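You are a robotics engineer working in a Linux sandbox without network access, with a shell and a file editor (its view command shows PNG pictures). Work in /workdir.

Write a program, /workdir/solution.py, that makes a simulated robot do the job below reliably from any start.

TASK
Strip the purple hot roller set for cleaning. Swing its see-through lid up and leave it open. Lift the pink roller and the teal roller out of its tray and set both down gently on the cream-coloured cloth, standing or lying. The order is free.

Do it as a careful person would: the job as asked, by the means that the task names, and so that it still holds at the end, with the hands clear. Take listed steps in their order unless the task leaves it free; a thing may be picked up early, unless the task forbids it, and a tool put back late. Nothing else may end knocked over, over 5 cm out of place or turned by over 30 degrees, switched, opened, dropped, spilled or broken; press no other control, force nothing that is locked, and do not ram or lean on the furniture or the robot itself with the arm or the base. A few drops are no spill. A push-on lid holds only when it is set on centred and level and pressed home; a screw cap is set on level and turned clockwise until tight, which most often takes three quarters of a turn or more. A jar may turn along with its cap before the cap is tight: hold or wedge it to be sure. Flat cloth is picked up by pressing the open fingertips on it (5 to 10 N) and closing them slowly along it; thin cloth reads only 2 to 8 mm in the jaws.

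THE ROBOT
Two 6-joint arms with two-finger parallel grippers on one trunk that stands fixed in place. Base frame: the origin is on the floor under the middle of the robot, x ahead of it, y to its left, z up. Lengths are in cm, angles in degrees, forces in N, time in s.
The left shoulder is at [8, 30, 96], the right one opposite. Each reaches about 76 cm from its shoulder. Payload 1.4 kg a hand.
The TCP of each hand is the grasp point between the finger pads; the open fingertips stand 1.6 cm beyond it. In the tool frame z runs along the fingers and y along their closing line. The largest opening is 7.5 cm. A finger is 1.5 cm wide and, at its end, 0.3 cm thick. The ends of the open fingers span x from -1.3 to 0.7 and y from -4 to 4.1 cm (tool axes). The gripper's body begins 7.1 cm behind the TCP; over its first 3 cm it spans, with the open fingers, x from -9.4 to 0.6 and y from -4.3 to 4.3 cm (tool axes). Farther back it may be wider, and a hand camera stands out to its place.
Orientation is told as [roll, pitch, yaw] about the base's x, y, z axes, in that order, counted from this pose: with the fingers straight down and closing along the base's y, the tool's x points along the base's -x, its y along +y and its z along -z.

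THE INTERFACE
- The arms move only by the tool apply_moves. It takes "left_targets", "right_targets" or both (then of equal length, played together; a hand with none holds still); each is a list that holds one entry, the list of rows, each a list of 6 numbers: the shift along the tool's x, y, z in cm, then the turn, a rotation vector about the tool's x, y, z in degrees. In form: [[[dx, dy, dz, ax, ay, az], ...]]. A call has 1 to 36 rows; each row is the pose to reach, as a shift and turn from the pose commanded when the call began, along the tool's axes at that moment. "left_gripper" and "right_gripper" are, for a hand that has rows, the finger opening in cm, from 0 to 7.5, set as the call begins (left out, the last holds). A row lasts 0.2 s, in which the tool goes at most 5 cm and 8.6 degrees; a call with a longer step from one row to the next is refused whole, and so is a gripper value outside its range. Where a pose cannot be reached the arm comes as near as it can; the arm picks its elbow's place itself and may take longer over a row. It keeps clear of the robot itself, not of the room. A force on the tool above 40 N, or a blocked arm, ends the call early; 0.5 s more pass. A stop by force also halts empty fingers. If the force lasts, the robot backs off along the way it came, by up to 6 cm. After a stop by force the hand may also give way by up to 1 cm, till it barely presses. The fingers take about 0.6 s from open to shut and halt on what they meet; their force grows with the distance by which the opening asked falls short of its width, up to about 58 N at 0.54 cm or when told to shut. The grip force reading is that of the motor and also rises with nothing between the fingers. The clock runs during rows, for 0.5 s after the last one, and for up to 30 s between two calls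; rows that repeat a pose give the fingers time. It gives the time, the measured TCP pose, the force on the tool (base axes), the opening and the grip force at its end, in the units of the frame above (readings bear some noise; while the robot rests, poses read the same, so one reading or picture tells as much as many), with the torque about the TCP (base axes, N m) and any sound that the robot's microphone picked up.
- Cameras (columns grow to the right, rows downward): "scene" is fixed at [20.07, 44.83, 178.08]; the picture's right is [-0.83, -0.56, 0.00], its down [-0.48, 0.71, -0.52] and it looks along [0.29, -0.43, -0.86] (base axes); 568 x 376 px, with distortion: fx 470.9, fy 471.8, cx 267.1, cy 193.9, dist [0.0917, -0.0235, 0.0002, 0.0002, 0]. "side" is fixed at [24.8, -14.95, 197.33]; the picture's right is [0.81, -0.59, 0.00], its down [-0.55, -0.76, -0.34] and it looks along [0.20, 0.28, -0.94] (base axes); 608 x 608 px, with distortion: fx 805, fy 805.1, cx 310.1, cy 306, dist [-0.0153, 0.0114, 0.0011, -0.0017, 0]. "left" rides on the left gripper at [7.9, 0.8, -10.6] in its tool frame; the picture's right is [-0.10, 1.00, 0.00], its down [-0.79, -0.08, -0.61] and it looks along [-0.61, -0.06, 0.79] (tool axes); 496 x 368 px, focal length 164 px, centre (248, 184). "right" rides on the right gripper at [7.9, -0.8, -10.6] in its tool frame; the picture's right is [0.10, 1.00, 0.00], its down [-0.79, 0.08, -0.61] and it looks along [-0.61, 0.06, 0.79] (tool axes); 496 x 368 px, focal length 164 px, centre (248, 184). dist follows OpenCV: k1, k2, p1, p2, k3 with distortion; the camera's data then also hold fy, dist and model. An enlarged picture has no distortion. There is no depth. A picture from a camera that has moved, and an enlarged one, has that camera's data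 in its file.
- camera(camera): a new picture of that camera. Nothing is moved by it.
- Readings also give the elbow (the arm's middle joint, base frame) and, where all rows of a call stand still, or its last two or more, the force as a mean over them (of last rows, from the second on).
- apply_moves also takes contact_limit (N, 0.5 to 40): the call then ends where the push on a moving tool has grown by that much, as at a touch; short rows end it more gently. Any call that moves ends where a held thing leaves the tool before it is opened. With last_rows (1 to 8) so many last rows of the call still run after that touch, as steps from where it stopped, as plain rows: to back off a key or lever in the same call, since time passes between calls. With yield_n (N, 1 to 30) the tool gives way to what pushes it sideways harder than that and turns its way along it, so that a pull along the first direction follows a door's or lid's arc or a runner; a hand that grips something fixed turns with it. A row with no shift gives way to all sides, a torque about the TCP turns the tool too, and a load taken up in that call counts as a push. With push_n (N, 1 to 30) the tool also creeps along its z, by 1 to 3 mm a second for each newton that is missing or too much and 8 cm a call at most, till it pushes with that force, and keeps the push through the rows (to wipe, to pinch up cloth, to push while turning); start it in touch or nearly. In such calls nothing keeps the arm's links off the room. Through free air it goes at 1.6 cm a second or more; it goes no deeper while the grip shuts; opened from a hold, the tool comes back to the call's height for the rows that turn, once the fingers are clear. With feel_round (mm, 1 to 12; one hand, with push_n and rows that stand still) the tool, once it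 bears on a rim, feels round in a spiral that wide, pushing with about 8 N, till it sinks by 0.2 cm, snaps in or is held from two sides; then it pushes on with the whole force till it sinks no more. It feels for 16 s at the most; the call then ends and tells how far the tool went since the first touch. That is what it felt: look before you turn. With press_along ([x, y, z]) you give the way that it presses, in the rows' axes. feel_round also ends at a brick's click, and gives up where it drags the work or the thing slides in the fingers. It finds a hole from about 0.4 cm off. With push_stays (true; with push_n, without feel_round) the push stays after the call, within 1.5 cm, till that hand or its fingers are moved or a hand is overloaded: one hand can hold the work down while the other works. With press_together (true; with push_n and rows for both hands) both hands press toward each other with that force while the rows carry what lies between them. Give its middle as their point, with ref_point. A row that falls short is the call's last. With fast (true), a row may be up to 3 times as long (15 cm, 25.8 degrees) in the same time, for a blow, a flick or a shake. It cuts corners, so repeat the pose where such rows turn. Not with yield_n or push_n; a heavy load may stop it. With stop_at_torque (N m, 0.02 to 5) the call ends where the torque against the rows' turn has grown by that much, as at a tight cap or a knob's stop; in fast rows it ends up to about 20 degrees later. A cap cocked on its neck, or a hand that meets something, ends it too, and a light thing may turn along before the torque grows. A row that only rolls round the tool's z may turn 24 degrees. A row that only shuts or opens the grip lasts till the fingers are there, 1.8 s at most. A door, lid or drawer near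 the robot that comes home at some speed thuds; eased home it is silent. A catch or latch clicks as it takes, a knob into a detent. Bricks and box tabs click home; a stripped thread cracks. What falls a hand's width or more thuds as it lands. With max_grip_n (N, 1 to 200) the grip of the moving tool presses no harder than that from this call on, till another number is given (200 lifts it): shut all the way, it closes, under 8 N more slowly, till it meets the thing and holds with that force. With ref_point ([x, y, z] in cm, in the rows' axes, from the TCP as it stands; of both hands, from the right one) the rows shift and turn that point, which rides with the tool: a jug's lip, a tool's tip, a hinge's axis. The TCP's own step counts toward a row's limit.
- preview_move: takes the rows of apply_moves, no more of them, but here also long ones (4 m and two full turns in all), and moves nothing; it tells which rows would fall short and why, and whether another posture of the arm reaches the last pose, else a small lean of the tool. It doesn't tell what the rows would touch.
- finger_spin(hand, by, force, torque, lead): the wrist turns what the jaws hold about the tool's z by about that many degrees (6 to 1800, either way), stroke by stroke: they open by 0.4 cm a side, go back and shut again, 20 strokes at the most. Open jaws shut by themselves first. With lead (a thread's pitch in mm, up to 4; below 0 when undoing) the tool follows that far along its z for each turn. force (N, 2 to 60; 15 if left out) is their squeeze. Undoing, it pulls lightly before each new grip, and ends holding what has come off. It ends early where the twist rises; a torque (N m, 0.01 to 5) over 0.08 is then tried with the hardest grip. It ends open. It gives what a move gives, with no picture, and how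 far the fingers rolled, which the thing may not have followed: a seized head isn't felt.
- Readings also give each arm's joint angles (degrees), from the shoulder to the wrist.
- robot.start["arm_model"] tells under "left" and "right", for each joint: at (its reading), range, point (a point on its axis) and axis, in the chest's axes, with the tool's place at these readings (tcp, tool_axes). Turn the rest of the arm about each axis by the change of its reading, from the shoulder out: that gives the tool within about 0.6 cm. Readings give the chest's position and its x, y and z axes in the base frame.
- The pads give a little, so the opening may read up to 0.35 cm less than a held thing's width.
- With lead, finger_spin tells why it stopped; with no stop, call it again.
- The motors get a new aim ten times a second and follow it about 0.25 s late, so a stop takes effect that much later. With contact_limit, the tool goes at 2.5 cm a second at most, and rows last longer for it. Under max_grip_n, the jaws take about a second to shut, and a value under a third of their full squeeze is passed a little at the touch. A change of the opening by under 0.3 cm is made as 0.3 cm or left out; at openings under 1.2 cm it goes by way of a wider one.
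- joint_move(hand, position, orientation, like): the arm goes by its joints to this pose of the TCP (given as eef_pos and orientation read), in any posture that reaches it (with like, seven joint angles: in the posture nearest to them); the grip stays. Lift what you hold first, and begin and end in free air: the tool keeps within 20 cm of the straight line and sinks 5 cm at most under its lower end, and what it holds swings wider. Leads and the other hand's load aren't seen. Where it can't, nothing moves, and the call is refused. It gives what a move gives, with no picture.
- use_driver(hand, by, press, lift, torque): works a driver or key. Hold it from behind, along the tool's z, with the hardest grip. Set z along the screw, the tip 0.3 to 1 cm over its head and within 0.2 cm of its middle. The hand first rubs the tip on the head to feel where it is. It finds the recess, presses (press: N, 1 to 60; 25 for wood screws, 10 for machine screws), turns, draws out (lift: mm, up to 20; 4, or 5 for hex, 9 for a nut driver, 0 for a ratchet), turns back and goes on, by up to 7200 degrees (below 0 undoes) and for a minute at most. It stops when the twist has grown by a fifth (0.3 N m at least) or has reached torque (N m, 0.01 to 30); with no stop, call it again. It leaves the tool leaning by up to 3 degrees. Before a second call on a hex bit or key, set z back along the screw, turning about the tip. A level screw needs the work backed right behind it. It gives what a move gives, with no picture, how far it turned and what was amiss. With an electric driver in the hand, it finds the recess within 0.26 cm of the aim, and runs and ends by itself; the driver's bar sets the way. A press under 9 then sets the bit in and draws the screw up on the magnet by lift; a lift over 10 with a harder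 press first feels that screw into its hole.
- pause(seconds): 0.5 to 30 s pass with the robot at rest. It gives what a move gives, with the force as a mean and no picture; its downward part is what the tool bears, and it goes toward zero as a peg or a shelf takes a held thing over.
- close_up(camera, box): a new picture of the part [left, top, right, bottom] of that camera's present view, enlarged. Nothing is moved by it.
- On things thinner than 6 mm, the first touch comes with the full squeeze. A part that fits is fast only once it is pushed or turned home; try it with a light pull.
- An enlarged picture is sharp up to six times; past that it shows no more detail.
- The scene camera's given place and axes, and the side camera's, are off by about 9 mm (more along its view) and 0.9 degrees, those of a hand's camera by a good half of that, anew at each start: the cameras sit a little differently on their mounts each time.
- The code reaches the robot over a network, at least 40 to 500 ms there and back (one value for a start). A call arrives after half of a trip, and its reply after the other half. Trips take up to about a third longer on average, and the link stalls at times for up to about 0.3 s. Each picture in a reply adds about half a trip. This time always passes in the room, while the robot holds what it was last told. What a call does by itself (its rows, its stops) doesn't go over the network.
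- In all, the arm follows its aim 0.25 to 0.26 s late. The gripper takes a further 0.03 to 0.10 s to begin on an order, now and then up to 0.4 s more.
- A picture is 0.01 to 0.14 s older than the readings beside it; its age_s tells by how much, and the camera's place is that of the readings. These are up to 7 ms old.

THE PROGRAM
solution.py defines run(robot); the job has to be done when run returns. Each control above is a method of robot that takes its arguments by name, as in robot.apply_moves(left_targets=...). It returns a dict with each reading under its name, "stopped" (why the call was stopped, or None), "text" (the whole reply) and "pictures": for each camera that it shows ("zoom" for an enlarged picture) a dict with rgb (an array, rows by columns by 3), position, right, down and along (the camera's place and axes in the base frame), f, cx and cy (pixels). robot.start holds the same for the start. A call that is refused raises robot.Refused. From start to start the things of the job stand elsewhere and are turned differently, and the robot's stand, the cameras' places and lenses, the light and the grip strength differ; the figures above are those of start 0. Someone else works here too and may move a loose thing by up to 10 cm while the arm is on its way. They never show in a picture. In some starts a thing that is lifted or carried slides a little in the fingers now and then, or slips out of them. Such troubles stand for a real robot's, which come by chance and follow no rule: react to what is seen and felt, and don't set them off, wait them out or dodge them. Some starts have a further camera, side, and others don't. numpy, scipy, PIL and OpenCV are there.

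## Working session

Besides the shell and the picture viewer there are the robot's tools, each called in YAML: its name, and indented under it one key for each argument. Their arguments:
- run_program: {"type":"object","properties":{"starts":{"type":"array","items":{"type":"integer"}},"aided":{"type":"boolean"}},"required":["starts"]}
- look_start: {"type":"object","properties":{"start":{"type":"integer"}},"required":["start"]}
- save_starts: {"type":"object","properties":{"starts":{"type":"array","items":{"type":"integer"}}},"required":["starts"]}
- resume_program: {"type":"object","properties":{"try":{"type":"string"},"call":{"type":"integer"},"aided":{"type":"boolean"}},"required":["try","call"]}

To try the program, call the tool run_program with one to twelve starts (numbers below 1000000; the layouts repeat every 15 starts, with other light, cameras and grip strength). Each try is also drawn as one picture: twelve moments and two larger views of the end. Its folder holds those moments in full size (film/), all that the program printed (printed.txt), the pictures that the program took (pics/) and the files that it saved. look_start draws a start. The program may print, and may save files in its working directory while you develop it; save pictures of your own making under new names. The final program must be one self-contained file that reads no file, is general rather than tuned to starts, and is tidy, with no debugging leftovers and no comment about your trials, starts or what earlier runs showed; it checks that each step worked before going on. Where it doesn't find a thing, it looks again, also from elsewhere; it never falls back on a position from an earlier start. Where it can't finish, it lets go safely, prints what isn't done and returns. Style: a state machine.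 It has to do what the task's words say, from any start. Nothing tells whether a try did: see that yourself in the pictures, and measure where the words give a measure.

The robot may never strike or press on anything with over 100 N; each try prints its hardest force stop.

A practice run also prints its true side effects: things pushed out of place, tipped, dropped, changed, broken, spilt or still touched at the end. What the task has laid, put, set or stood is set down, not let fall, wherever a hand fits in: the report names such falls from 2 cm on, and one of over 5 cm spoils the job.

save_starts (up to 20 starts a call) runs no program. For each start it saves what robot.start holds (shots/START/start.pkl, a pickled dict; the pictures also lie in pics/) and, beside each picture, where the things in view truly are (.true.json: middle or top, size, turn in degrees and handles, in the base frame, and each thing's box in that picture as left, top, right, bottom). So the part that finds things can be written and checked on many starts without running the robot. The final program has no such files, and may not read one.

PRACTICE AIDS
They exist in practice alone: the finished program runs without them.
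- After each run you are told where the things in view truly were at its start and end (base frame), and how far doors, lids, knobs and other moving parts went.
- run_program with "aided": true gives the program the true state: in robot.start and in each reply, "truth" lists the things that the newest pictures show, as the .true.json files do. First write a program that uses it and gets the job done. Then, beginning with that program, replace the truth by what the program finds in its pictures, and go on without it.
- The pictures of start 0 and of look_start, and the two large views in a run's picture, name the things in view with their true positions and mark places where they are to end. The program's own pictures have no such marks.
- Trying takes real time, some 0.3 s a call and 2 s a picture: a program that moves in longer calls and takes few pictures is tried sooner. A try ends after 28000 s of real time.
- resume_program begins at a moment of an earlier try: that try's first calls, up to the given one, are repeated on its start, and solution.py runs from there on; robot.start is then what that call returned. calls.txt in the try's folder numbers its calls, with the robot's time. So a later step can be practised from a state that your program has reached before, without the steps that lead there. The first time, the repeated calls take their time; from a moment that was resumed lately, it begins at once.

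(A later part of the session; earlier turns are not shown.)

```bash
cd /workdir; mkdir -p dev; cat > dev/summ.py <<'E'
import pickle,json,glob,numpy as np,sys
for s in range(20):
    d=pickle.load(open(f'shots/{s}/start.pkl','rb'))
    th={}
    L=[]
    for f in sorted(glob.glob(f'shots/{s}/pics/*.true.json')):
        for t in json.load(open(f))['things']:
            key=(t['name'],tuple(t['centre']))
            if key not in th: th[key]=t
    print('==',s,list(d['pictures']),'L',d['left_eef_pos'],'R',d['right_eef_pos'],d['chest position'], d['pictures']['scene']['position'],d['pictures']['scene']['rgb'].shape,d['pictures']['scene']['f'])
    for k,t in sorted(th.items()):
        if 'roller' in k[0] or 'corners' in t:
            print('   ',{a:b for a,b in t.items() if a not in('box','own_corners','moves','lies_open')})
        else: print('      ',t['name'],t['centre'])
E
python3 dev/summ.py
```

```text
== 0 ['scene', 'right', 'left', 'side'] L [30.61, 30.24, 103.26] R [23.8, -46.29, 103.47] [-0.0, -0.01, 95.99] [ 20.07  44.83 178.08] (376, 568, 3) 470.9
    {'name': 'blue washcloth', 'centre': [51.8, 40.1, 90.3], 'corners': [[38.2, 49.8, 90.3], [42.4, 26.2, 90.4], [66.2, 30.2, 90.3], [62.1, 53.7, 90.3]], 'top_z': 90.4}
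    {'name': 'cotton handkerchief', 'centre': [48.7, -17.7, 90.1], 'corners': [[36.2, -5.0, 90.1], [36.4, -31.0, 90.5], [62.9, -31.5, 90.1], [62.7, -5.5, 90.2]], 'top_z': 90.5}
       counter scale tare button [72.4, 26.5, 91.9]
    {'name': 'hair roller', 'centre': [54.6, 10.5, 99.1], 'size': [3.2, 3.0, 6.0], 'yaw': -91.0, 'tilt': 0, 'foot_top_z': [96.1, 102.1]}
    {'name': 'hair roller', 'centre': [59.9, 7.1, 99.1], 'size': [3.2, 3.0, 6.0], 'yaw': 47.0, 'tilt': 0, 'foot_top_z': [96.1, 102.1]}
    {'name': 'hot roller lid', 'centre': [57.9, 11.0, 100.7], 'handles': [[50.4, 11.0, 96.9]], 'axis': [0.0, 1.0, 0.0], 'pivot': [64.7, 11.0, 96.2], 'now': -0.0, 'shut_open': [0.0, 95.0]}
    {'name': 'hot roller set', 'centre': [58.0, 11.0, 94.2], 'size': [22.0, 14.0, 8.5], 'yaw': -90.0, 'tilt': 0, 'foot_top_z': [90.0, 98.5]}
    {'name': 'hot roller set power switch', 'centre': [50.1, 4.5, 92.8], 'handles': [[49.6, 4.5, 92.6]], 'axis': [0.0, 1.0, 0.0], 'pivot': [51.0, 4.5, 93.2], 'now': -24.0, 'shut_open': [-24.0, 24.0]}
       spin dryer power switch [60.1, 54.5, 110.6]
== 1 ['scene', 'right', 'left', 'side'] L [30.64, 29.93, 103.31] R [23.68, -46.25, 103.46] [0.01, 0.0, 96.02] [ 21.54  42.66 179.93] (376, 568, 3) 518.4
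    {'name': 'blue washcloth', 'centre': [51.8, 40.1, 90.3], 'corners': [[38.2, 49.8, 90.3], [42.4, 26.2, 90.4], [66.2, 30.2, 90.3], [62.1, 53.7, 90.3]], 'top_z': 90.4}
    {'name': 'cotton handkerchief', 'centre': [48.7, -17.7, 90.1], 'corners': [[36.2, -5.0, 90.1], [36.4, -31.0, 90.5], [62.9, -31.5, 90.1], [62.7, -5.5, 90.2]], 'top_z': 90.5}
       counter scale tare button [72.4, 26.5, 91.9]
    {'name': 'hair roller', 'centre': [57.7, 12.8, 99.1], 'size': [3.2, 3.0, 6.0], 'yaw': -73.0, 'tilt': 0, 'foot_top_z': [96.1, 102.1]}
    {'name': 'hair roller', 'centre': [59.1, 6.8, 99.1], 'size': [3.2, 3.0, 6.0], 'yaw': -112.0, 'tilt': 0, 'foot_top_z': [96.1, 102.1]}
    {'name': 'hot roller lid', 'centre': [57.9, 11.0, 100.7], 'handles': [[50.4, 11.0, 96.9]], 'axis': [0.0, 1.0, 0.0], 'pivot': [64.7, 11.0, 96.2], 'now': -0.0, 'shut_open': [0.0, 95.0]}
    {'name': 'hot roller set', 'centre': [58.0, 11.0, 94.2], 'size': [22.0, 14.0, 8.5], 'yaw': -90.0, 'tilt': 0, 'foot_top_z': [90.0, 98.5]}
    {'name': 'hot roller set power switch', 'centre': [50.1, 4.5, 92.8], 'handles': [[49.6, 4.5, 92.6]], 'axis': [0.0, 1.0, 0.0], 'pivot': [51.0, 4.5, 93.2], 'now': -24.0, 'shut_open': [-24.0, 24.0]}
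       spin dryer power switch [60.1, 54.5, 110.6]
== 2 ['scene', 'right', 'left', 'side'] L [31.01, 30.11, 103.26] R [23.8, -46.06, 103.4] [-0.0, 0.0, 95.98] [ 16.54  44.78 177.  ] (376, 568, 3) 466.3
    {'name': 'blue washcloth', 'centre': [51.8, 40.1, 90.3], 'corners': [[38.2, 49.8, 90.3], [42.4, 26.2, 90.4], [66.2, 30.2, 90.3], [62.1, 53.7, 90.3]], 'top_z': 90.4}
    {'name': 'cotton handkerchief', 'centre': [48.7, -17.7, 90.1], 'corners': [[36.2, -5.0, 90.1], [36.4, -31.0, 90.5], [62.9, -31.5, 90.1], [62.7, -5.5, 90.2]], 'top_z': 90.5}
       counter scale tare button [72.4, 26.5, 91.9]
    {'name': 'hair roller', 'centre': [55.2, 7.2, 99.1], 'size': [3.2, 3.0, 6.0], 'yaw': 123.0, 'tilt': 0, 'foot_top_z': [96.1, 102.1]}
    {'name': 'hair roller', 'centre': [60.4, 18.9, 99.1], 'size': [3.2, 3.0, 6.0], 'yaw': 75.0, 'tilt': 0, 'foot_top_z': [96.1, 102.1]}
    {'name': 'hot roller lid', 'centre': [57.9, 11.0, 100.7], 'handles': [[50.4, 11.0, 96.9]], 'axis': [0.0, 1.0, 0.0], 'pivot': [64.7, 11.0, 96.2], 'now': -0.0, 'shut_open': [0.0, 95.0]}
    {'name': 'hot roller set', 'centre': [58.0, 11.0, 94.2], 'size': [22.0, 14.0, 8.5], 'yaw': -90.0, 'tilt': 0, 'foot_top_z': [90.0, 98.5]}
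    {'name': 'hot roller set power switch', 'centre': [50.1, 4.5, 92.8], 'handles': [[49.6, 4.5, 92.6]], 'axis': [0.0, 1.0, 0.0], 'pivot': [51.0, 4.5, 93.2], 'now': -24.0, 'shut_open': [-24.0, 24.0]}
       spin dryer power switch [60.1, 54.5, 110.6]
== 3 ['scene', 'right', 'left', 'side'] L [30.22, 29.77, 88.83] R [30.88, -30.23, 88.48] [-0.01, 0.01, 95.99] [ 20.37 -68.25 207.2 ] (376, 568, 3) 518.4
    {'name': 'blue washcloth', 'centre': [56.8, 40.1, 90.3], 'corners': [[43.2, 49.8, 90.3], [47.4, 26.2, 90.4], [71.2, 30.2, 90.3], [67.1, 53.7, 90.3]], 'top_z': 90.4}
    {'name': 'cotton handkerchief', 'centre': [53.7, -17.7, 90.1], 'corners': [[41.2, -5.0, 90.1], [41.4, -31.0, 90.5], [67.9, -31.5, 90.1], [67.7, -5.5, 90.2]], 'top_z': 90.5}
       folding counter cupboard right door [41.8, 35.9, 47.5]
       folding counter side top drawer [58.6, -10.8, 74.2]
    {'name': 'hair roller', 'centre': [59.1, 17.4, 99.1], 'size': [3.2, 3.0, 6.0], 'yaw': -152.0, 'tilt': 0, 'foot_top_z': [96.1, 102.1]}
    {'name': 'hair roller', 'centre': [64.2, 15.1, 99.1], 'size': [3.2, 3.0, 6.0], 'yaw': 84.0, 'tilt': 0, 'foot_top_z': [96.1, 102.1]}
    {'name': 'hot roller lid', 'centre': [62.9, 11.0, 100.7], 'handles': [[55.4, 11.0, 96.9]], 'axis': [0.0, 1.0, 0.0], 'pivot': [69.7, 11.0, 96.2], 'now': -0.0, 'shut_open': [0.0, 95.0]}
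    {'name': 'hot roller set', 'centre': [63.0, 11.0, 94.2], 'size': [22.0, 14.0, 8.5], 'yaw': -90.0, 'tilt': 0, 'foot_top_z': [90.0, 98.5]}
    {'name': 'hot roller set power switch', 'centre': [55.1, 4.5, 92.8], 'handles': [[54.6, 4.5, 92.6]], 'axis': [0.0, 1.0, 0.0], 'pivot': [56.0, 4.5, 93.2], 'now': -24.0, 'shut_open': [-24.0, 24.0]}
== 4 ['scene', 'right', 'left', 'side'] L [30.26, 30.07, 89.28] R [30.87, -30.12, 88.52] [0.01, 0.01, 96.02] [ 52.57  69.43 160.81] (376, 568, 3) 518.4
    {'name': 'blue washcloth', 'centre': [56.8, 35.1, 90.3], 'corners': [[43.2, 44.8, 90.3], [47.4, 21.2, 90.4], [71.2, 25.2, 90.3], [67.1, 48.7, 90.3]], 'top_z': 90.4}
    {'name': 'cotton handkerchief', 'centre': [53.7, -22.7, 90.1], 'corners': [[41.2, -10.0, 90.1], [41.4, -36.0, 90.5], [67.9, -36.5, 90.1], [67.7, -10.5, 90.2]], 'top_z': 90.5}
       folding counter cupboard right door [41.8, 30.9, 47.5]
       folding counter side top drawer [58.6, -15.8, 74.2]
    {'name': 'hair roller', 'centre': [62.5, -1.2, 99.1], 'size': [3.2, 3.0, 6.0], 'yaw': 92.0, 'tilt': 0, 'foot_top_z': [96.1, 102.1]}
    {'name': 'hair roller', 'centre': [63.6, 13.0, 99.1], 'size': [3.2, 3.0, 6.0], 'yaw': -1.0, 'tilt': 0, 'foot_top_z': [96.1, 102.1]}
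    {'name': 'hot roller lid', 'centre': [62.9, 6.0, 100.7], 'handles': [[55.4, 6.0, 96.9]], 'axis': [0.0, 1.0, 0.0], 'pivot': [69.7, 6.0, 96.2], 'now': -0.0, 'shut_open': [0.0, 95.0]}
    {'name': 'hot roller set', 'centre': [63.0, 6.0, 94.2], 'size': [22.0, 14.0, 8.5], 'yaw': -90.0, 'tilt': 0, 'foot_top_z': [90.0, 98.5]}
    {'name': 'hot roller set power switch', 'centre': [55.1, -0.5, 92.8], 'handles': [[54.6, -0.5, 92.6]], 'axis': [0.0, 1.0, 0.0], 'pivot': [56.0, -0.5, 93.2], 'now': -24.0, 'shut_open': [-24.0, 24.0]}
== 5 ['scene', 'right', 'left', 'side'] L [30.83, 29.99, 103.35] R [23.71, -46.32, 103.48] [-0.01, 0.02, 96.02] [ 33.3   61.71 164.26] (376, 568, 3) 518.4
    {'name': 'blue washcloth', 'centre': [51.8, 40.1, 90.3], 'corners': [[38.2, 49.8, 90.3], [42.4, 26.2, 90.4], [66.2, 30.2, 90.3], [62.1, 53.7, 90.3]], 'top_z': 90.4}
    {'name': 'cotton handkerchief', 'centre': [48.7, -17.7, 90.1], 'corners': [[36.2, -5.0, 90.1], [36.4, -31.0, 90.5], [62.9, -31.5, 90.1], [62.7, -5.5, 90.2]], 'top_z': 90.5}
       counter scale tare button [72.4, 26.5, 91.9]
    {'name': 'hair roller', 'centre': [60.4, 14.5, 99.1], 'size': [3.2, 3.0, 6.0], 'yaw': 104.0, 'tilt': 0, 'foot_top_z': [96.1, 102.1]}
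    {'name': 'hair roller', 'centre': [61.1, 5.8, 99.1], 'size': [3.2, 3.0, 6.0], 'yaw': -24.0, 'tilt': 0, 'foot_top_z': [96.1, 102.1]}
    {'name': 'hot roller lid', 'centre': [57.9, 11.0, 100.7], 'handles': [[50.4, 11.0, 96.9]], 'axis': [0.0, 1.0, 0.0], 'pivot': [64.7, 11.0, 96.2], 'now': -0.0, 'shut_open': [0.0, 95.0]}
    {'name': 'hot roller set', 'centre': [58.0, 11.0, 94.2], 'size': [22.0, 14.0, 8.5], 'yaw': -90.0, 'tilt': 0, 'foot_top_z': [90.0, 98.5]}
    {'name': 'hot roller set power switch', 'centre': [50.1, 4.5, 92.8], 'handles': [[49.6, 4.5, 92.6]], 'axis': [0.0, 1.0, 0.0], 'pivot': [51.0, 4.5, 93.2], 'now': -24.0, 'shut_open': [-24.0, 24.0]}
       spin dryer power switch [60.1, 54.5, 110.6]
== 6 ['scene', 'right', 'left', 'side'] L [30.51, 30.04, 103.3] R [23.66, -46.33, 103.44] [-0.02, -0.0, 96.0] [ 52.34 -62.81 179.11] (376, 568, 3) 518.4
    {'name': 'blue washcloth', 'centre': [51.8, 40.1, 90.3], 'corners': [[38.2, 49.8, 90.3], [42.4, 26.2, 90.4], [66.2, 30.2, 90.3], [62.1, 53.7, 90.3]], 'top_z': 90.4}
    {'name': 'cotton handkerchief', 'centre': [48.7, -17.7, 90.1], 'corners': [[36.2, -5.0, 90.1], [36.4, -31.0, 90.5], [62.9, -31.5, 90.1], [62.7, -5.5, 90.2]], 'top_z': 90.5}
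       counter scale tare button [72.4, 26.5, 91.9]
    {'name': 'hair roller', 'centre': [59.3, 15.2, 99.1], 'size': [3.2, 3.0, 6.0], 'yaw': 117.0, 'tilt': 0, 'foot_top_z': [96.1, 102.1]}
    {'name': 'hair roller', 'centre': [61.3, 4.4, 99.1], 'size': [3.2, 3.0, 6.0], 'yaw': -36.0, 'tilt': 0, 'foot_top_z': [96.1, 102.1]}
    {'name': 'hot roller lid', 'centre': [57.9, 11.0, 100.7], 'handles': [[50.4, 11.0, 96.9]], 'axis': [0.0, 1.0, 0.0], 'pivot': [64.7, 11.0, 96.2], 'now': -0.0, 'shut_open': [0.0, 95.0]}
    {'name': 'hot roller set', 'centre': [58.0, 11.0, 94.2], 'size': [22.0, 14.0, 8.5], 'yaw': -90.0, 'tilt': 0, 'foot_top_z': [90.0, 98.5]}
    {'name': 'hot roller set power switch', 'centre': [50.1, 4.5, 92.8], 'handles': [[49.6, 4.5, 92.6]], 'axis': [0.0, 1.0, 0.0], 'pivot': [51.0, 4.5, 93.2], 'now': -24.0, 'shut_open': [-24.0, 24.0]}
       spin dryer power switch [60.1, 54.5, 110.6]
== 7 ['scene', 'right', 'left', 'side'] L [23.61, 46.3, 103.47] R [38.07, -40.74, 88.47] [0.01, 0.01, 96.02] [ 41.94  79.4  164.72] (376, 568, 3) 518.4
    {'name': 'blue washcloth', 'centre': [51.8, 45.1, 90.3], 'corners': [[38.2, 54.8, 90.3], [42.4, 31.2, 90.4], [66.2, 35.2, 90.3], [62.1, 58.7, 90.3]], 'top_z': 90.4}
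       catch cup [45.0, 82.0, 94.3]
    {'name': 'cotton handkerchief', 'centre': [48.7, -12.7, 90.1], 'corners': [[36.2, 0.0, 90.1], [36.4, -26.0, 90.5], [62.9, -26.5, 90.1], [62.7, -0.5, 90.2]], 'top_z': 90.5}
       folding counter side top drawer [53.6, -5.8, 74.2]
    {'name': 'hair roller', 'centre': [56.2, 23.8, 99.1], 'size': [3.2, 3.0, 6.0], 'yaw': 0.0, 'tilt': 0, 'foot_top_z': [96.1, 102.1]}
    {'name': 'hair roller', 'centre': [56.6, 17.5, 99.1], 'size': [3.2, 3.0, 6.0], 'yaw': -54.0, 'tilt': 0, 'foot_top_z': [96.1, 102.1]}
    {'name': 'hot roller lid', 'centre': [57.9, 16.0, 100.7], 'handles': [[50.4, 16.0, 96.9]], 'axis': [0.0, 1.0, 0.0], 'pivot': [64.7, 16.0, 96.2], 'now': -0.0, 'shut_open': [0.0, 95.0]}
       spin dryer power switch [60.1, 59.5, 110.6]
       steam iron [75.0, -15.0, 97.6]
       steam iron heat dial [75.0, -16.5, 97.9]
== 8 ['scene', 'right', 'left', 'side'] L [30.64, 29.97, 103.27] R [23.81, -46.12, 103.4] [-0.0, 0.01, 96.01] [ 43.34  88.9  187.07] (376, 568, 3) 518.4
    {'name': 'blue washcloth', 'centre': [51.8, 35.1, 90.3], 'corners': [[38.2, 44.8, 90.3], [42.4, 21.2, 90.4], [66.2, 25.2, 90.3], [62.1, 48.7, 90.3]], 'top_z': 90.4}
    {'name': 'cotton handkerchief', 'centre': [48.7, -22.7, 90.1], 'corners': [[36.2, -10.0, 90.1], [36.4, -36.0, 90.5], [62.9, -36.5, 90.1], [62.7, -10.5, 90.2]], 'top_z': 90.5}
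       counter scale tare button [72.4, 21.5, 91.9]
    {'name': 'hair roller', 'centre': [55.5, 8.1, 99.1], 'size': [3.2, 3.0, 6.0], 'yaw': 152.0, 'tilt': 0, 'foot_top_z': [96.1, 102.1]}
    {'name': 'hair roller', 'centre': [61.7, 2.9, 99.1], 'size': [3.2, 3.0, 6.0], 'yaw': 83.0, 'tilt': 0, 'foot_top_z': [96.1, 102.1]}
    {'name': 'hot roller lid', 'centre': [57.9, 6.0, 100.7], 'handles': [[50.4, 6.0, 96.9]], 'axis': [0.0, 1.0, 0.0], 'pivot': [64.7, 6.0, 96.2], 'now': -0.0, 'shut_open': [0.0, 95.0]}
    {'name': 'hot roller set', 'centre': [58.0, 6.0, 94.2], 'size': [22.0, 14.0, 8.5], 'yaw': -90.0, 'tilt': 0, 'foot_top_z': [90.0, 98.5]}
    {'name': 'hot roller set power switch', 'centre': [50.1, -0.5, 92.8], 'handles': [[49.6, -0.5, 92.6]], 'axis': [0.0, 1.0, 0.0], 'pivot': [51.0, -0.5, 93.2], 'now': -24.0, 'shut_open': [-24.0, 24.0]}
       spin dryer power switch [60.1, 49.5, 110.6]
== 9 ['scene', 'right', 'left', 'side'] L [30.58, 29.96, 103.29] R [23.73, -46.33, 103.45] [-0.0, 0.02, 95.99] [ 43.04  67.51 156.22] (376, 568, 3) 518.4
    {'name': 'blue washcloth', 'centre': [51.8, 40.1, 90.3], 'corners': [[38.2, 49.8, 90.3], [42.4, 26.2, 90.4], [66.2, 30.2, 90.3], [62.1, 53.7, 90.3]], 'top_z': 90.4}
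    {'name': 'cotton handkerchief', 'centre': [48.7, -17.7, 90.1], 'corners': [[36.2, -5.0, 90.1], [36.4, -31.0, 90.5], [62.9, -31.5, 90.1], [62.7, -5.5, 90.2]], 'top_z': 90.5}
       counter scale tare button [72.4, 26.5, 91.9]
    {'name': 'hair roller', 'centre': [54.9, 12.5, 99.1], 'size': [3.2, 3.0, 6.0], 'yaw': 34.0, 'tilt': 0, 'foot_top_z': [96.1, 102.1]}
    {'name': 'hair roller', 'centre': [61.1, 6.4, 99.1], 'size': [3.2, 3.0, 6.0], 'yaw': 12.0, 'tilt': 0, 'foot_top_z': [96.1, 102.1]}
    {'name': 'hot roller lid', 'centre': [57.9, 11.0, 100.7], 'handles': [[50.4, 11.0, 96.9]], 'axis': [0.0, 1.0, 0.0], 'pivot': [64.7, 11.0, 96.2], 'now': -0.0, 'shut_open': [0.0, 95.0]}
    {'name': 'hot roller set', 'centre': [58.0, 11.0, 94.2], 'size': [22.0, 14.0, 8.5], 'yaw': -90.0, 'tilt': 0, 'foot_top_z': [90.0, 98.5]}
    {'name': 'hot roller set power switch', 'centre': [50.1, 4.5, 92.8], 'handles': [[49.6, 4.5, 92.6]], 'axis': [0.0, 1.0, 0.0], 'pivot': [51.0, 4.5, 93.2], 'now': -24.0, 'shut_open': [-24.0, 24.0]}
       spin dryer power switch [60.1, 54.5, 110.6]
== 10 ['scene', 'right', 'left', 'side'] L [30.63, 30.27, 88.46] R [30.32, -30.2, 88.39] [0.0, 0.0, 96.0] [ 44.21  67.88 163.54] (376, 568, 3) 518.4
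    {'name': 'blue washcloth', 'centre': [56.8, 40.1, 90.3], 'corners': [[43.2, 49.8, 90.3], [47.4, 26.2, 90.4], [71.2, 30.2, 90.3], [67.1, 53.7, 90.3]], 'top_z': 90.4}
    {'name': 'cotton handkerchief', 'centre': [53.7, -17.7, 90.1], 'corners': [[41.2, -5.0, 90.1], [41.4, -31.0, 90.5], [67.9, -31.5, 90.1], [67.7, -5.5, 90.2]], 'top_z': 90.5}
       folding counter cupboard right door [41.8, 35.9, 47.5]
       folding counter side top drawer [58.6, -10.8, 74.2]
    {'name': 'hair roller', 'centre': [60.6, 3.6, 99.1], 'size': [3.2, 3.0, 6.0], 'yaw': 29.0, 'tilt': 0, 'foot_top_z': [96.1, 102.1]}
    {'name': 'hair roller', 'centre': [61.0, 16.4, 99.1], 'size': [3.2, 3.0, 6.0], 'yaw': 62.0, 'tilt': 0, 'foot_top_z': [96.1, 102.1]}
    {'name': 'hot roller lid', 'centre': [62.9, 11.0, 100.7], 'handles': [[55.4, 11.0, 96.9]], 'axis': [0.0, 1.0, 0.0], 'pivot': [69.7, 11.0, 96.2], 'now': -0.0, 'shut_open': [0.0, 95.0]}
    {'name': 'hot roller set', 'centre': [63.0, 11.0, 94.2], 'size': [22.0, 14.0, 8.5], 'yaw': -90.0, 'tilt': 0, 'foot_top_z': [90.0, 98.5]}
    {'name': 'hot roller set power switch', 'centre': [55.1, 4.5, 92.8], 'handles': [[54.6, 4.5, 92.6]], 'axis': [0.0, 1.0, 0.0], 'pivot': [56.0, 4.5, 93.2], 'now': -24.0, 'shut_open': [-24.0, 24.0]}
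== 11 ['scene', 'right', 'left', 'side'] L [30.55, 29.97, 103.33] R [23.54, -46.06, 103.41] [-0.01, 0.02, 96.0] [ 35.58 -58.37 184.13] (376, 568, 3) 518.4
    {'name': 'blue washcloth', 'centre': [51.8, 40.1, 90.3], 'corners': [[38.2, 49.8, 90.3], [42.4, 26.2, 90.4], [66.2, 30.2, 90.3], [62.1, 53.7, 90.3]], 'top_z': 90.4}
    {'name': 'cotton handkerchief', 'centre': [48.7, -17.7, 90.1], 'corners': [[36.2, -5.0, 90.1], [36.4, -31.0, 90.5], [62.9, -31.5, 90.1], [62.7, -5.5, 90.2]], 'top_z': 90.5}
       counter scale tare button [72.4, 26.5, 91.9]
    {'name': 'hair roller', 'centre': [57.7, 8.1, 99.1], 'size': [3.2, 3.0, 6.0], 'yaw': 171.0, 'tilt': 0, 'foot_top_z': [96.1, 102.1]}
    {'name': 'hair roller', 'centre': [60.6, 13.4, 99.1], 'size': [3.2, 3.0, 6.0], 'yaw': -176.0, 'tilt': 0, 'foot_top_z': [96.1, 102.1]}
    {'name': 'hot roller lid', 'centre': [57.9, 11.0, 100.7], 'handles': [[50.4, 11.0, 96.9]], 'axis': [0.0, 1.0, 0.0], 'pivot': [64.7, 11.0, 96.2], 'now': -0.0, 'shut_open': [0.0, 95.0]}
    {'name': 'hot roller set', 'centre': [58.0, 11.0, 94.2], 'size': [22.0, 14.0, 8.5], 'yaw': -90.0, 'tilt': 0, 'foot_top_z': [90.0, 98.5]}
    {'name': 'hot roller set power switch', 'centre': [50.1, 4.5, 92.8], 'handles': [[49.6, 4.5, 92.6]], 'axis': [0.0, 1.0, 0.0], 'pivot': [51.0, 4.5, 93.2], 'now': -24.0, 'shut_open': [-24.0, 24.0]}
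       spin dryer power switch [60.1, 54.5, 110.6]
== 12 ['scene', 'right', 'left', 'side'] L [30.26, 30.15, 88.97] R [30.68, -30.21, 88.45] [-0.01, -0.0, 96.0] [  4.86  91.91 176.59] (376, 568, 3) 518.4
    {'name': 'blue washcloth', 'centre': [56.8, 35.1, 90.3], 'corners': [[43.2, 44.8, 90.3], [47.4, 21.2, 90.4], [71.2, 25.2, 90.3], [67.1, 48.7, 90.3]], 'top_z': 90.4}
    {'name': 'cotton handkerchief', 'centre': [53.7, -22.7, 90.1], 'corners': [[41.2, -10.0, 90.1], [41.4, -36.0, 90.5], [67.9, -36.5, 90.1], [67.7, -10.5, 90.2]], 'top_z': 90.5}
       folding counter cupboard right door [41.8, 30.9, 47.5]
       folding counter side top drawer [58.6, -15.8, 74.2]
    {'name': 'hair roller', 'centre': [59.2, 2.0, 99.1], 'size': [3.2, 3.0, 6.0], 'yaw': 111.0, 'tilt': 0, 'foot_top_z': [96.1, 102.1]}
    {'name': 'hair roller', 'centre': [65.3, 6.6, 99.1], 'size': [3.2, 3.0, 6.0], 'yaw': 173.0, 'tilt': 0, 'foot_top_z': [96.1, 102.1]}
    {'name': 'hot roller lid', 'centre': [62.9, 6.0, 100.7], 'handles': [[55.4, 6.0, 96.9]], 'axis': [0.0, 1.0, 0.0], 'pivot': [69.7, 6.0, 96.2], 'now': -0.0, 'shut_open': [0.0, 95.0]}
    {'name': 'hot roller set', 'centre': [63.0, 6.0, 94.2], 'size': [22.0, 14.0, 8.5], 'yaw': -90.0, 'tilt': 0, 'foot_top_z': [90.0, 98.5]}
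    {'name': 'hot roller set power switch', 'centre': [55.1, -0.5, 92.8], 'handles': [[54.6, -0.5, 92.6]], 'axis': [0.0, 1.0, 0.0], 'pivot': [56.0, -0.5, 93.2], 'now': -24.0, 'shut_open': [-24.0, 24.0]}
== 13 ['scene', 'right', 'left', 'side'] L [31.16, 30.07, 103.26] R [23.78, -46.13, 103.43] [-0.0, -0.0, 96.0] [  3.26  33.89 178.08] (376, 568, 3) 518.4
    {'name': 'blue washcloth', 'centre': [51.8, 40.1, 90.3], 'corners': [[38.2, 49.8, 90.3], [42.4, 26.2, 90.4], [66.2, 30.2, 90.3], [62.1, 53.7, 90.3]], 'top_z': 90.4}
    {'name': 'cotton handkerchief', 'centre': [48.7, -17.7, 90.1], 'corners': [[36.2, -5.0, 90.1], [36.4, -31.0, 90.5], [62.9, -31.5, 90.1], [62.7, -5.5, 90.2]], 'top_z': 90.5}
       counter scale tare button [72.4, 26.5, 91.9]
    {'name': 'hair roller', 'centre': [57.0, 14.7, 99.1], 'size': [3.2, 3.0, 6.0], 'yaw': -140.0, 'tilt': 0, 'foot_top_z': [96.1, 102.1]}
    {'name': 'hair roller', 'centre': [60.1, 7.8, 99.1], 'size': [3.2, 3.0, 6.0], 'yaw': -97.0, 'tilt': 0, 'foot_top_z': [96.1, 102.1]}
    {'name': 'hot roller lid', 'centre': [57.9, 11.0, 100.7], 'handles': [[50.4, 11.0, 96.9]], 'axis': [0.0, 1.0, 0.0], 'pivot': [64.7, 11.0, 96.2], 'now': -0.0, 'shut_open': [0.0, 95.0]}
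    {'name': 'hot roller set', 'centre': [58.0, 11.0, 94.2], 'size': [22.0, 14.0, 8.5], 'yaw': -90.0, 'tilt': 0, 'foot_top_z': [90.0, 98.5]}
    {'name': 'hot roller set power switch', 'centre': [50.1, 4.5, 92.8], 'handles': [[49.6, 4.5, 92.6]], 'axis': [0.0, 1.0, 0.0], 'pivot': [51.0, 4.5, 93.2], 'now': -24.0, 'shut_open': [-24.0, 24.0]}
       spin dryer power switch [60.1, 54.5, 110.6]
== 14 ['scene', 'right', 'left', 'side'] L [30.6, 29.99, 103.17] R [24.27, -46.61, 103.39] [0.01, 0.02, 96.01] [ -6.81  38.96 166.19] (376, 568, 3) 518.4
    {'name': 'blue washcloth', 'centre': [51.8, 40.1, 90.3], 'corners': [[38.2, 49.8, 90.3], [42.4, 26.2, 90.4], [66.2, 30.2, 90.3], [62.1, 53.7, 90.3]], 'top_z': 90.4}
    {'name': 'cotton handkerchief', 'centre': [48.7, -17.7, 90.1], 'corners': [[36.2, -5.0, 90.1], [36.4, -31.0, 90.5], [62.9, -31.5, 90.1], [62.7, -5.5, 90.2]], 'top_z': 90.5}
    {'name': 'hair roller', 'centre': [56.8, 4.4, 99.1], 'size': [3.2, 3.0, 6.0], 'yaw': -8.0, 'tilt': 0, 'foot_top_z': [96.1, 102.1]}
    {'name': 'hair roller', 'centre': [58.6, 9.9, 99.1], 'size': [3.2, 3.0, 6.0], 'yaw': -57.0, 'tilt': 0, 'foot_top_z': [96.1, 102.1]}
    {'name': 'hot roller lid', 'centre': [57.9, 11.0, 100.7], 'handles': [[50.4, 11.0, 96.9]], 'axis': [0.0, 1.0, 0.0], 'pivot': [64.7, 11.0, 96.2], 'now': -0.0, 'shut_open': [0.0, 95.0]}
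    {'name': 'hot roller set', 'centre': [58.0, 11.0, 94.2], 'size': [22.0, 14.0, 8.5], 'yaw': -90.0, 'tilt': 0, 'foot_top_z': [90.0, 98.5]}
    {'name': 'hot roller set power switch', 'centre': [50.1, 4.5, 92.8], 'handles': [[49.6, 4.5, 92.6]], 'axis': [0.0, 1.0, 0.0], 'pivot': [51.0, 4.5, 93.2], 'now': -24.0, 'shut_open': [-24.0, 24.0]}
       spin dryer power switch [60.1, 54.5, 110.6]
== 15 ['scene', 'right', 'left', 'side'] L [30.62, 29.99, 103.27] R [23.79, -46.18, 103.47] [-0.0, 0.0, 96.01] [ 59.79 -58.58 180.97] (376, 568, 3) 518.4
    {'name': 'blue washcloth', 'centre': [51.8, 40.1, 90.3], 'corners': [[38.2, 49.8, 90.3], [42.4, 26.2, 90.4], [66.2, 30.2, 90.3], [62.1, 53.7, 90.3]], 'top_z': 90.4}
    {'name': 'cotton handkerchief', 'centre': [48.7, -17.7, 90.1], 'corners': [[36.2, -5.0, 90.1], [36.4, -31.0, 90.5], [62.9, -31.5, 90.1], [62.7, -5.5, 90.2]], 'top_z': 90.5}
       counter scale tare button [72.4, 26.5, 91.9]
    {'name': 'hair roller', 'centre': [54.6, 10.5, 99.1], 'size': [3.2, 3.0, 6.0], 'yaw': -91.0, 'tilt': 0, 'foot_top_z': [96.1, 102.1]}
    {'name': 'hair roller', 'centre': [59.9, 7.1, 99.1], 'size': [3.2, 3.0, 6.0], 'yaw': 47.0, 'tilt': 0, 'foot_top_z': [96.1, 102.1]}
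    {'name': 'hot roller lid', 'centre': [57.9, 11.0, 100.7], 'handles': [[50.4, 11.0, 96.9]], 'axis': [0.0, 1.0, 0.0], 'pivot': [64.7, 11.0, 96.2], 'now': -0.0, 'shut_open': [0.0, 95.0]}
    {'name': 'hot roller set', 'centre': [58.0, 11.0, 94.2], 'size': [22.0, 14.0, 8.5], 'yaw': -90.0, 'tilt': 0, 'foot_top_z': [90.0, 98.5]}
    {'name': 'hot roller set power switch', 'centre': [50.1, 4.5, 92.8], 'handles': [[49.6, 4.5, 92.6]], 'axis': [0.0, 1.0, 0.0], 'pivot': [51.0, 4.5, 93.2], 'now': -24.0, 'shut_open': [-24.0, 24.0]}
       spin dryer power switch [60.1, 54.5, 110.6]
== 16 ['scene', 'right', 'left', 'side'] L [30.6, 30.2, 103.3] R [23.8, -46.1, 103.44] [-0.0, 0.03, 96.0] [  0.95 -67.61 210.62] (376, 568, 3) 458.1
    {'name': 'blue washcloth', 'centre': [51.8, 40.1, 90.3], 'corners': [[38.2, 49.8, 90.3], [42.4, 26.2, 90.4], [66.2, 30.2, 90.3], [62.1, 53.7, 90.3]], 'top_z': 90.4}
    {'name': 'cotton handkerchief', 'centre': [48.7, -17.7, 90.1], 'corners': [[36.2, -5.0, 90.1], [36.4, -31.0, 90.5], [62.9, -31.5, 90.1], [62.7, -5.5, 90.2]], 'top_z': 90.5}
       counter scale tare button [72.4, 26.5, 91.9]
    {'name': 'hair roller', 'centre': [57.7, 12.8, 99.1], 'size': [3.2, 3.0, 6.0], 'yaw': -73.0, 'tilt': 0, 'foot_top_z': [96.1, 102.1]}
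    {'name': 'hair roller', 'centre': [59.1, 6.8, 99.1], 'size': [3.2, 3.0, 6.0], 'yaw': -112.0, 'tilt': 0, 'foot_top_z': [96.1, 102.1]}
    {'name': 'hot roller lid', 'centre': [57.9, 11.0, 100.7], 'handles': [[50.4, 11.0, 96.9]], 'axis': [0.0, 1.0, 0.0], 'pivot': [64.7, 11.0, 96.2], 'now': -0.0, 'shut_open': [0.0, 95.0]}
    {'name': 'hot roller set', 'centre': [58.0, 11.0, 94.2], 'size': [22.0, 14.0, 8.5], 'yaw': -90.0, 'tilt': 0, 'foot_top_z': [90.0, 98.5]}
    {'name': 'hot roller set power switch', 'centre': [50.1, 4.5, 92.8], 'handles': [[49.6, 4.5, 92.6]], 'axis': [0.0, 1.0, 0.0], 'pivot': [51.0, 4.5, 93.2], 'now': -24.0, 'shut_open': [-24.0, 24.0]}
       spin dryer power switch [60.1, 54.5, 110.6]
== 17 ['scene', 'right', 'left', 'side'] L [31.03, 30.11, 103.26] R [23.7, -46.02, 103.38] [-0.01, -0.01, 96.01] [ 33.58  48.16 178.82] (376, 568, 3) 518.4
    {'name': 'blue washcloth', 'centre': [51.8, 40.1, 90.3], 'corners': [[38.2, 49.8, 90.3], [42.4, 26.2, 90.4], [66.2, 30.2, 90.3], [62.1, 53.7, 90.3]], 'top_z': 90.4}
    {'name': 'cotton handkerchief', 'centre': [48.7, -17.7, 90.1], 'corners': [[36.2, -5.0, 90.1], [36.4, -31.0, 90.5], [62.9, -31.5, 90.1], [62.7, -5.5, 90.2]], 'top_z': 90.5}
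       counter scale tare button [72.4, 26.5, 91.9]
    {'name': 'hair roller', 'centre': [55.2, 7.2, 99.1], 'size': [3.2, 3.0, 6.0], 'yaw': 123.0, 'tilt': 0, 'foot_top_z': [96.1, 102.1]}
    {'name': 'hair roller', 'centre': [60.4, 18.9, 99.1], 'size': [3.2, 3.0, 6.0], 'yaw': 75.0, 'tilt': 0, 'foot_top_z': [96.1, 102.1]}
    {'name': 'hot roller lid', 'centre': [57.9, 11.0, 100.7], 'handles': [[50.4, 11.0, 96.9]], 'axis': [0.0, 1.0, 0.0], 'pivot': [64.7, 11.0, 96.2], 'now': -0.0, 'shut_open': [0.0, 95.0]}
    {'name': 'hot roller set', 'centre': [58.0, 11.0, 94.2], 'size': [22.0, 14.0, 8.5], 'yaw': -90.0, 'tilt': 0, 'foot_top_z': [90.0, 98.5]}
    {'name': 'hot roller set power switch', 'centre': [50.1, 4.5, 92.8], 'handles': [[49.6, 4.5, 92.6]], 'axis': [0.0, 1.0, 0.0], 'pivot': [51.0, 4.5, 93.2], 'now': -24.0, 'shut_open': [-24.0, 24.0]}
       spin dryer power switch [60.1, 54.5, 110.6]
== 18 ['scene', 'right', 'left', 'side'] L [30.4, 29.85, 88.89] R [30.85, -29.99, 88.5] [-0.01, -0.02, 96.0] [ 43.65 -52.04 179.26] (376, 568, 3) 496.8
    {'name': 'blue washcloth', 'centre': [56.8, 40.1, 90.3], 'corners': [[43.2, 49.8, 90.3], [47.4, 26.2, 90.4], [71.2, 30.2, 90.3], [67.1, 53.7, 90.3]], 'top_z': 90.4}
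    {'name': 'cotton handkerchief', 'centre': [53.7, -17.7, 90.1], 'corners': [[41.2, -5.0, 90.1], [41.4, -31.0, 90.5], [67.9, -31.5, 90.1], [67.7, -5.5, 90.2]], 'top_z': 90.5}
       folding counter cupboard right door [41.8, 35.9, 47.5]
       folding counter side top drawer [58.6, -10.8, 74.2]
    {'name': 'hair roller', 'centre': [59.1, 17.4, 99.1], 'size': [3.2, 3.0, 6.0], 'yaw': -152.0, 'tilt': 0, 'foot_top_z': [96.1, 102.1]}
    {'name': 'hair roller', 'centre': [64.2, 15.1, 99.1], 'size': [3.2, 3.0, 6.0], 'yaw': 84.0, 'tilt': 0, 'foot_top_z': [96.1, 102.1]}
    {'name': 'hot roller lid', 'centre': [62.9, 11.0, 100.7], 'handles': [[55.4, 11.0, 96.9]], 'axis': [0.0, 1.0, 0.0], 'pivot': [69.7, 11.0, 96.2], 'now': -0.0, 'shut_open': [0.0, 95.0]}
    {'name': 'hot roller set', 'centre': [63.0, 11.0, 94.2], 'size': [22.0, 14.0, 8.5], 'yaw': -90.0, 'tilt': 0, 'foot_top_z': [90.0, 98.5]}
    {'name': 'hot roller set power switch', 'centre': [55.1, 4.5, 92.8], 'handles': [[54.6, 4.5, 92.6]], 'axis': [0.0, 1.0, 0.0], 'pivot': [56.0, 4.5, 93.2], 'now': -24.0, 'shut_open': [-24.0, 24.0]}
== 19 ['scene', 'right', 'left', 'side'] L [30.38, 29.97, 89.23] R [30.87, -30.19, 88.52] [-0.0, 0.01, 96.0] [ 40.47 -48.9  181.17] (376, 568, 3) 492.7
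    {'name': 'blue washcloth', 'centre': [56.8, 35.1, 90.3], 'corners': [[43.2, 44.8, 90.3], [47.4, 21.2, 90.4], [71.2, 25.2, 90.3], [67.1, 48.7, 90.3]], 'top_z': 90.4}
    {'name': 'cotton handkerchief', 'centre': [53.7, -22.7, 90.1], 'corners': [[41.2, -10.0, 90.1], [41.4, -36.0, 90.5], [67.9, -36.5, 90.1], [67.7, -10.5, 90.2]], 'top_z': 90.5}
       folding counter cupboard right door [41.8, 30.9, 47.5]
       folding counter side top drawer [58.6, -15.8, 74.2]
    {'name': 'hair roller', 'centre': [62.5, -1.2, 99.1], 'size': [3.2, 3.0, 6.0], 'yaw': 92.0, 'tilt': 0, 'foot_top_z': [96.1, 102.1]}
    {'name': 'hair roller', 'centre': [63.6, 13.0, 99.1], 'size': [3.2, 3.0, 6.0], 'yaw': -1.0, 'tilt': 0, 'foot_top_z': [96.1, 102.1]}
    {'name': 'hot roller lid', 'centre': [62.9, 6.0, 100.7], 'handles': [[55.4, 6.0, 96.9]], 'axis': [0.0, 1.0, 0.0], 'pivot': [69.7, 6.0, 96.2], 'now': -0.0, 'shut_open': [0.0, 95.0]}
    {'name': 'hot roller set', 'centre': [63.0, 6.0, 94.2], 'size': [22.0, 14.0, 8.5], 'yaw': -90.0, 'tilt': 0, 'foot_top_z': [90.0, 98.5]}
    {'name': 'hot roller set power switch', 'centre': [55.1, -0.5, 92.8], 'handles': [[54.6, -0.5, 92.6]], 'axis': [0.0, 1.0, 0.0], 'pivot': [56.0, -0.5, 93.2], 'now': -24.0, 'shut_open': [-24.0, 24.0]}
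```

```bash
cd /workdir; cat > dev/mont.py <<'E'
import pickle,numpy as np,cv2,sys
def mont(ims,cols,w=None):
    h=max(i.shape[0] for i in ims); w=max(i.shape[1] for i in ims)
    rows=(len(ims)+cols-1)//cols
    M=np.zeros((rows*h,cols*w,3),np.uint8)
    for k,i in enumerate(ims):
        M[(k//cols)*h:(k//cols)*h+i.shape[0],(k%cols)*w:(k%cols)*w+i.shape[1]]=i
    return M
if __name__=='__main__':
    for cam,name,rng,cols in [('scene','a',range(0,12),3),('scene','b',range(12,20),3),('side','c',range(0,6),3)]:
        ims=[]
        for s in rng:
            d=pickle.load(open(f'shots/{s}/start.pkl','rb'))
            im=d['pictures'][cam]['rgb'][:,:,::-1].copy()
            cv2.putText(im,str(s),(5,25),0,0.9,(0,255,255),2)
            ims.append(im)
        cv2.imwrite(f'dev/m_{name}.png',mont(ims,cols))
E
python3 dev/mont.py
```

```text
(no output)
```

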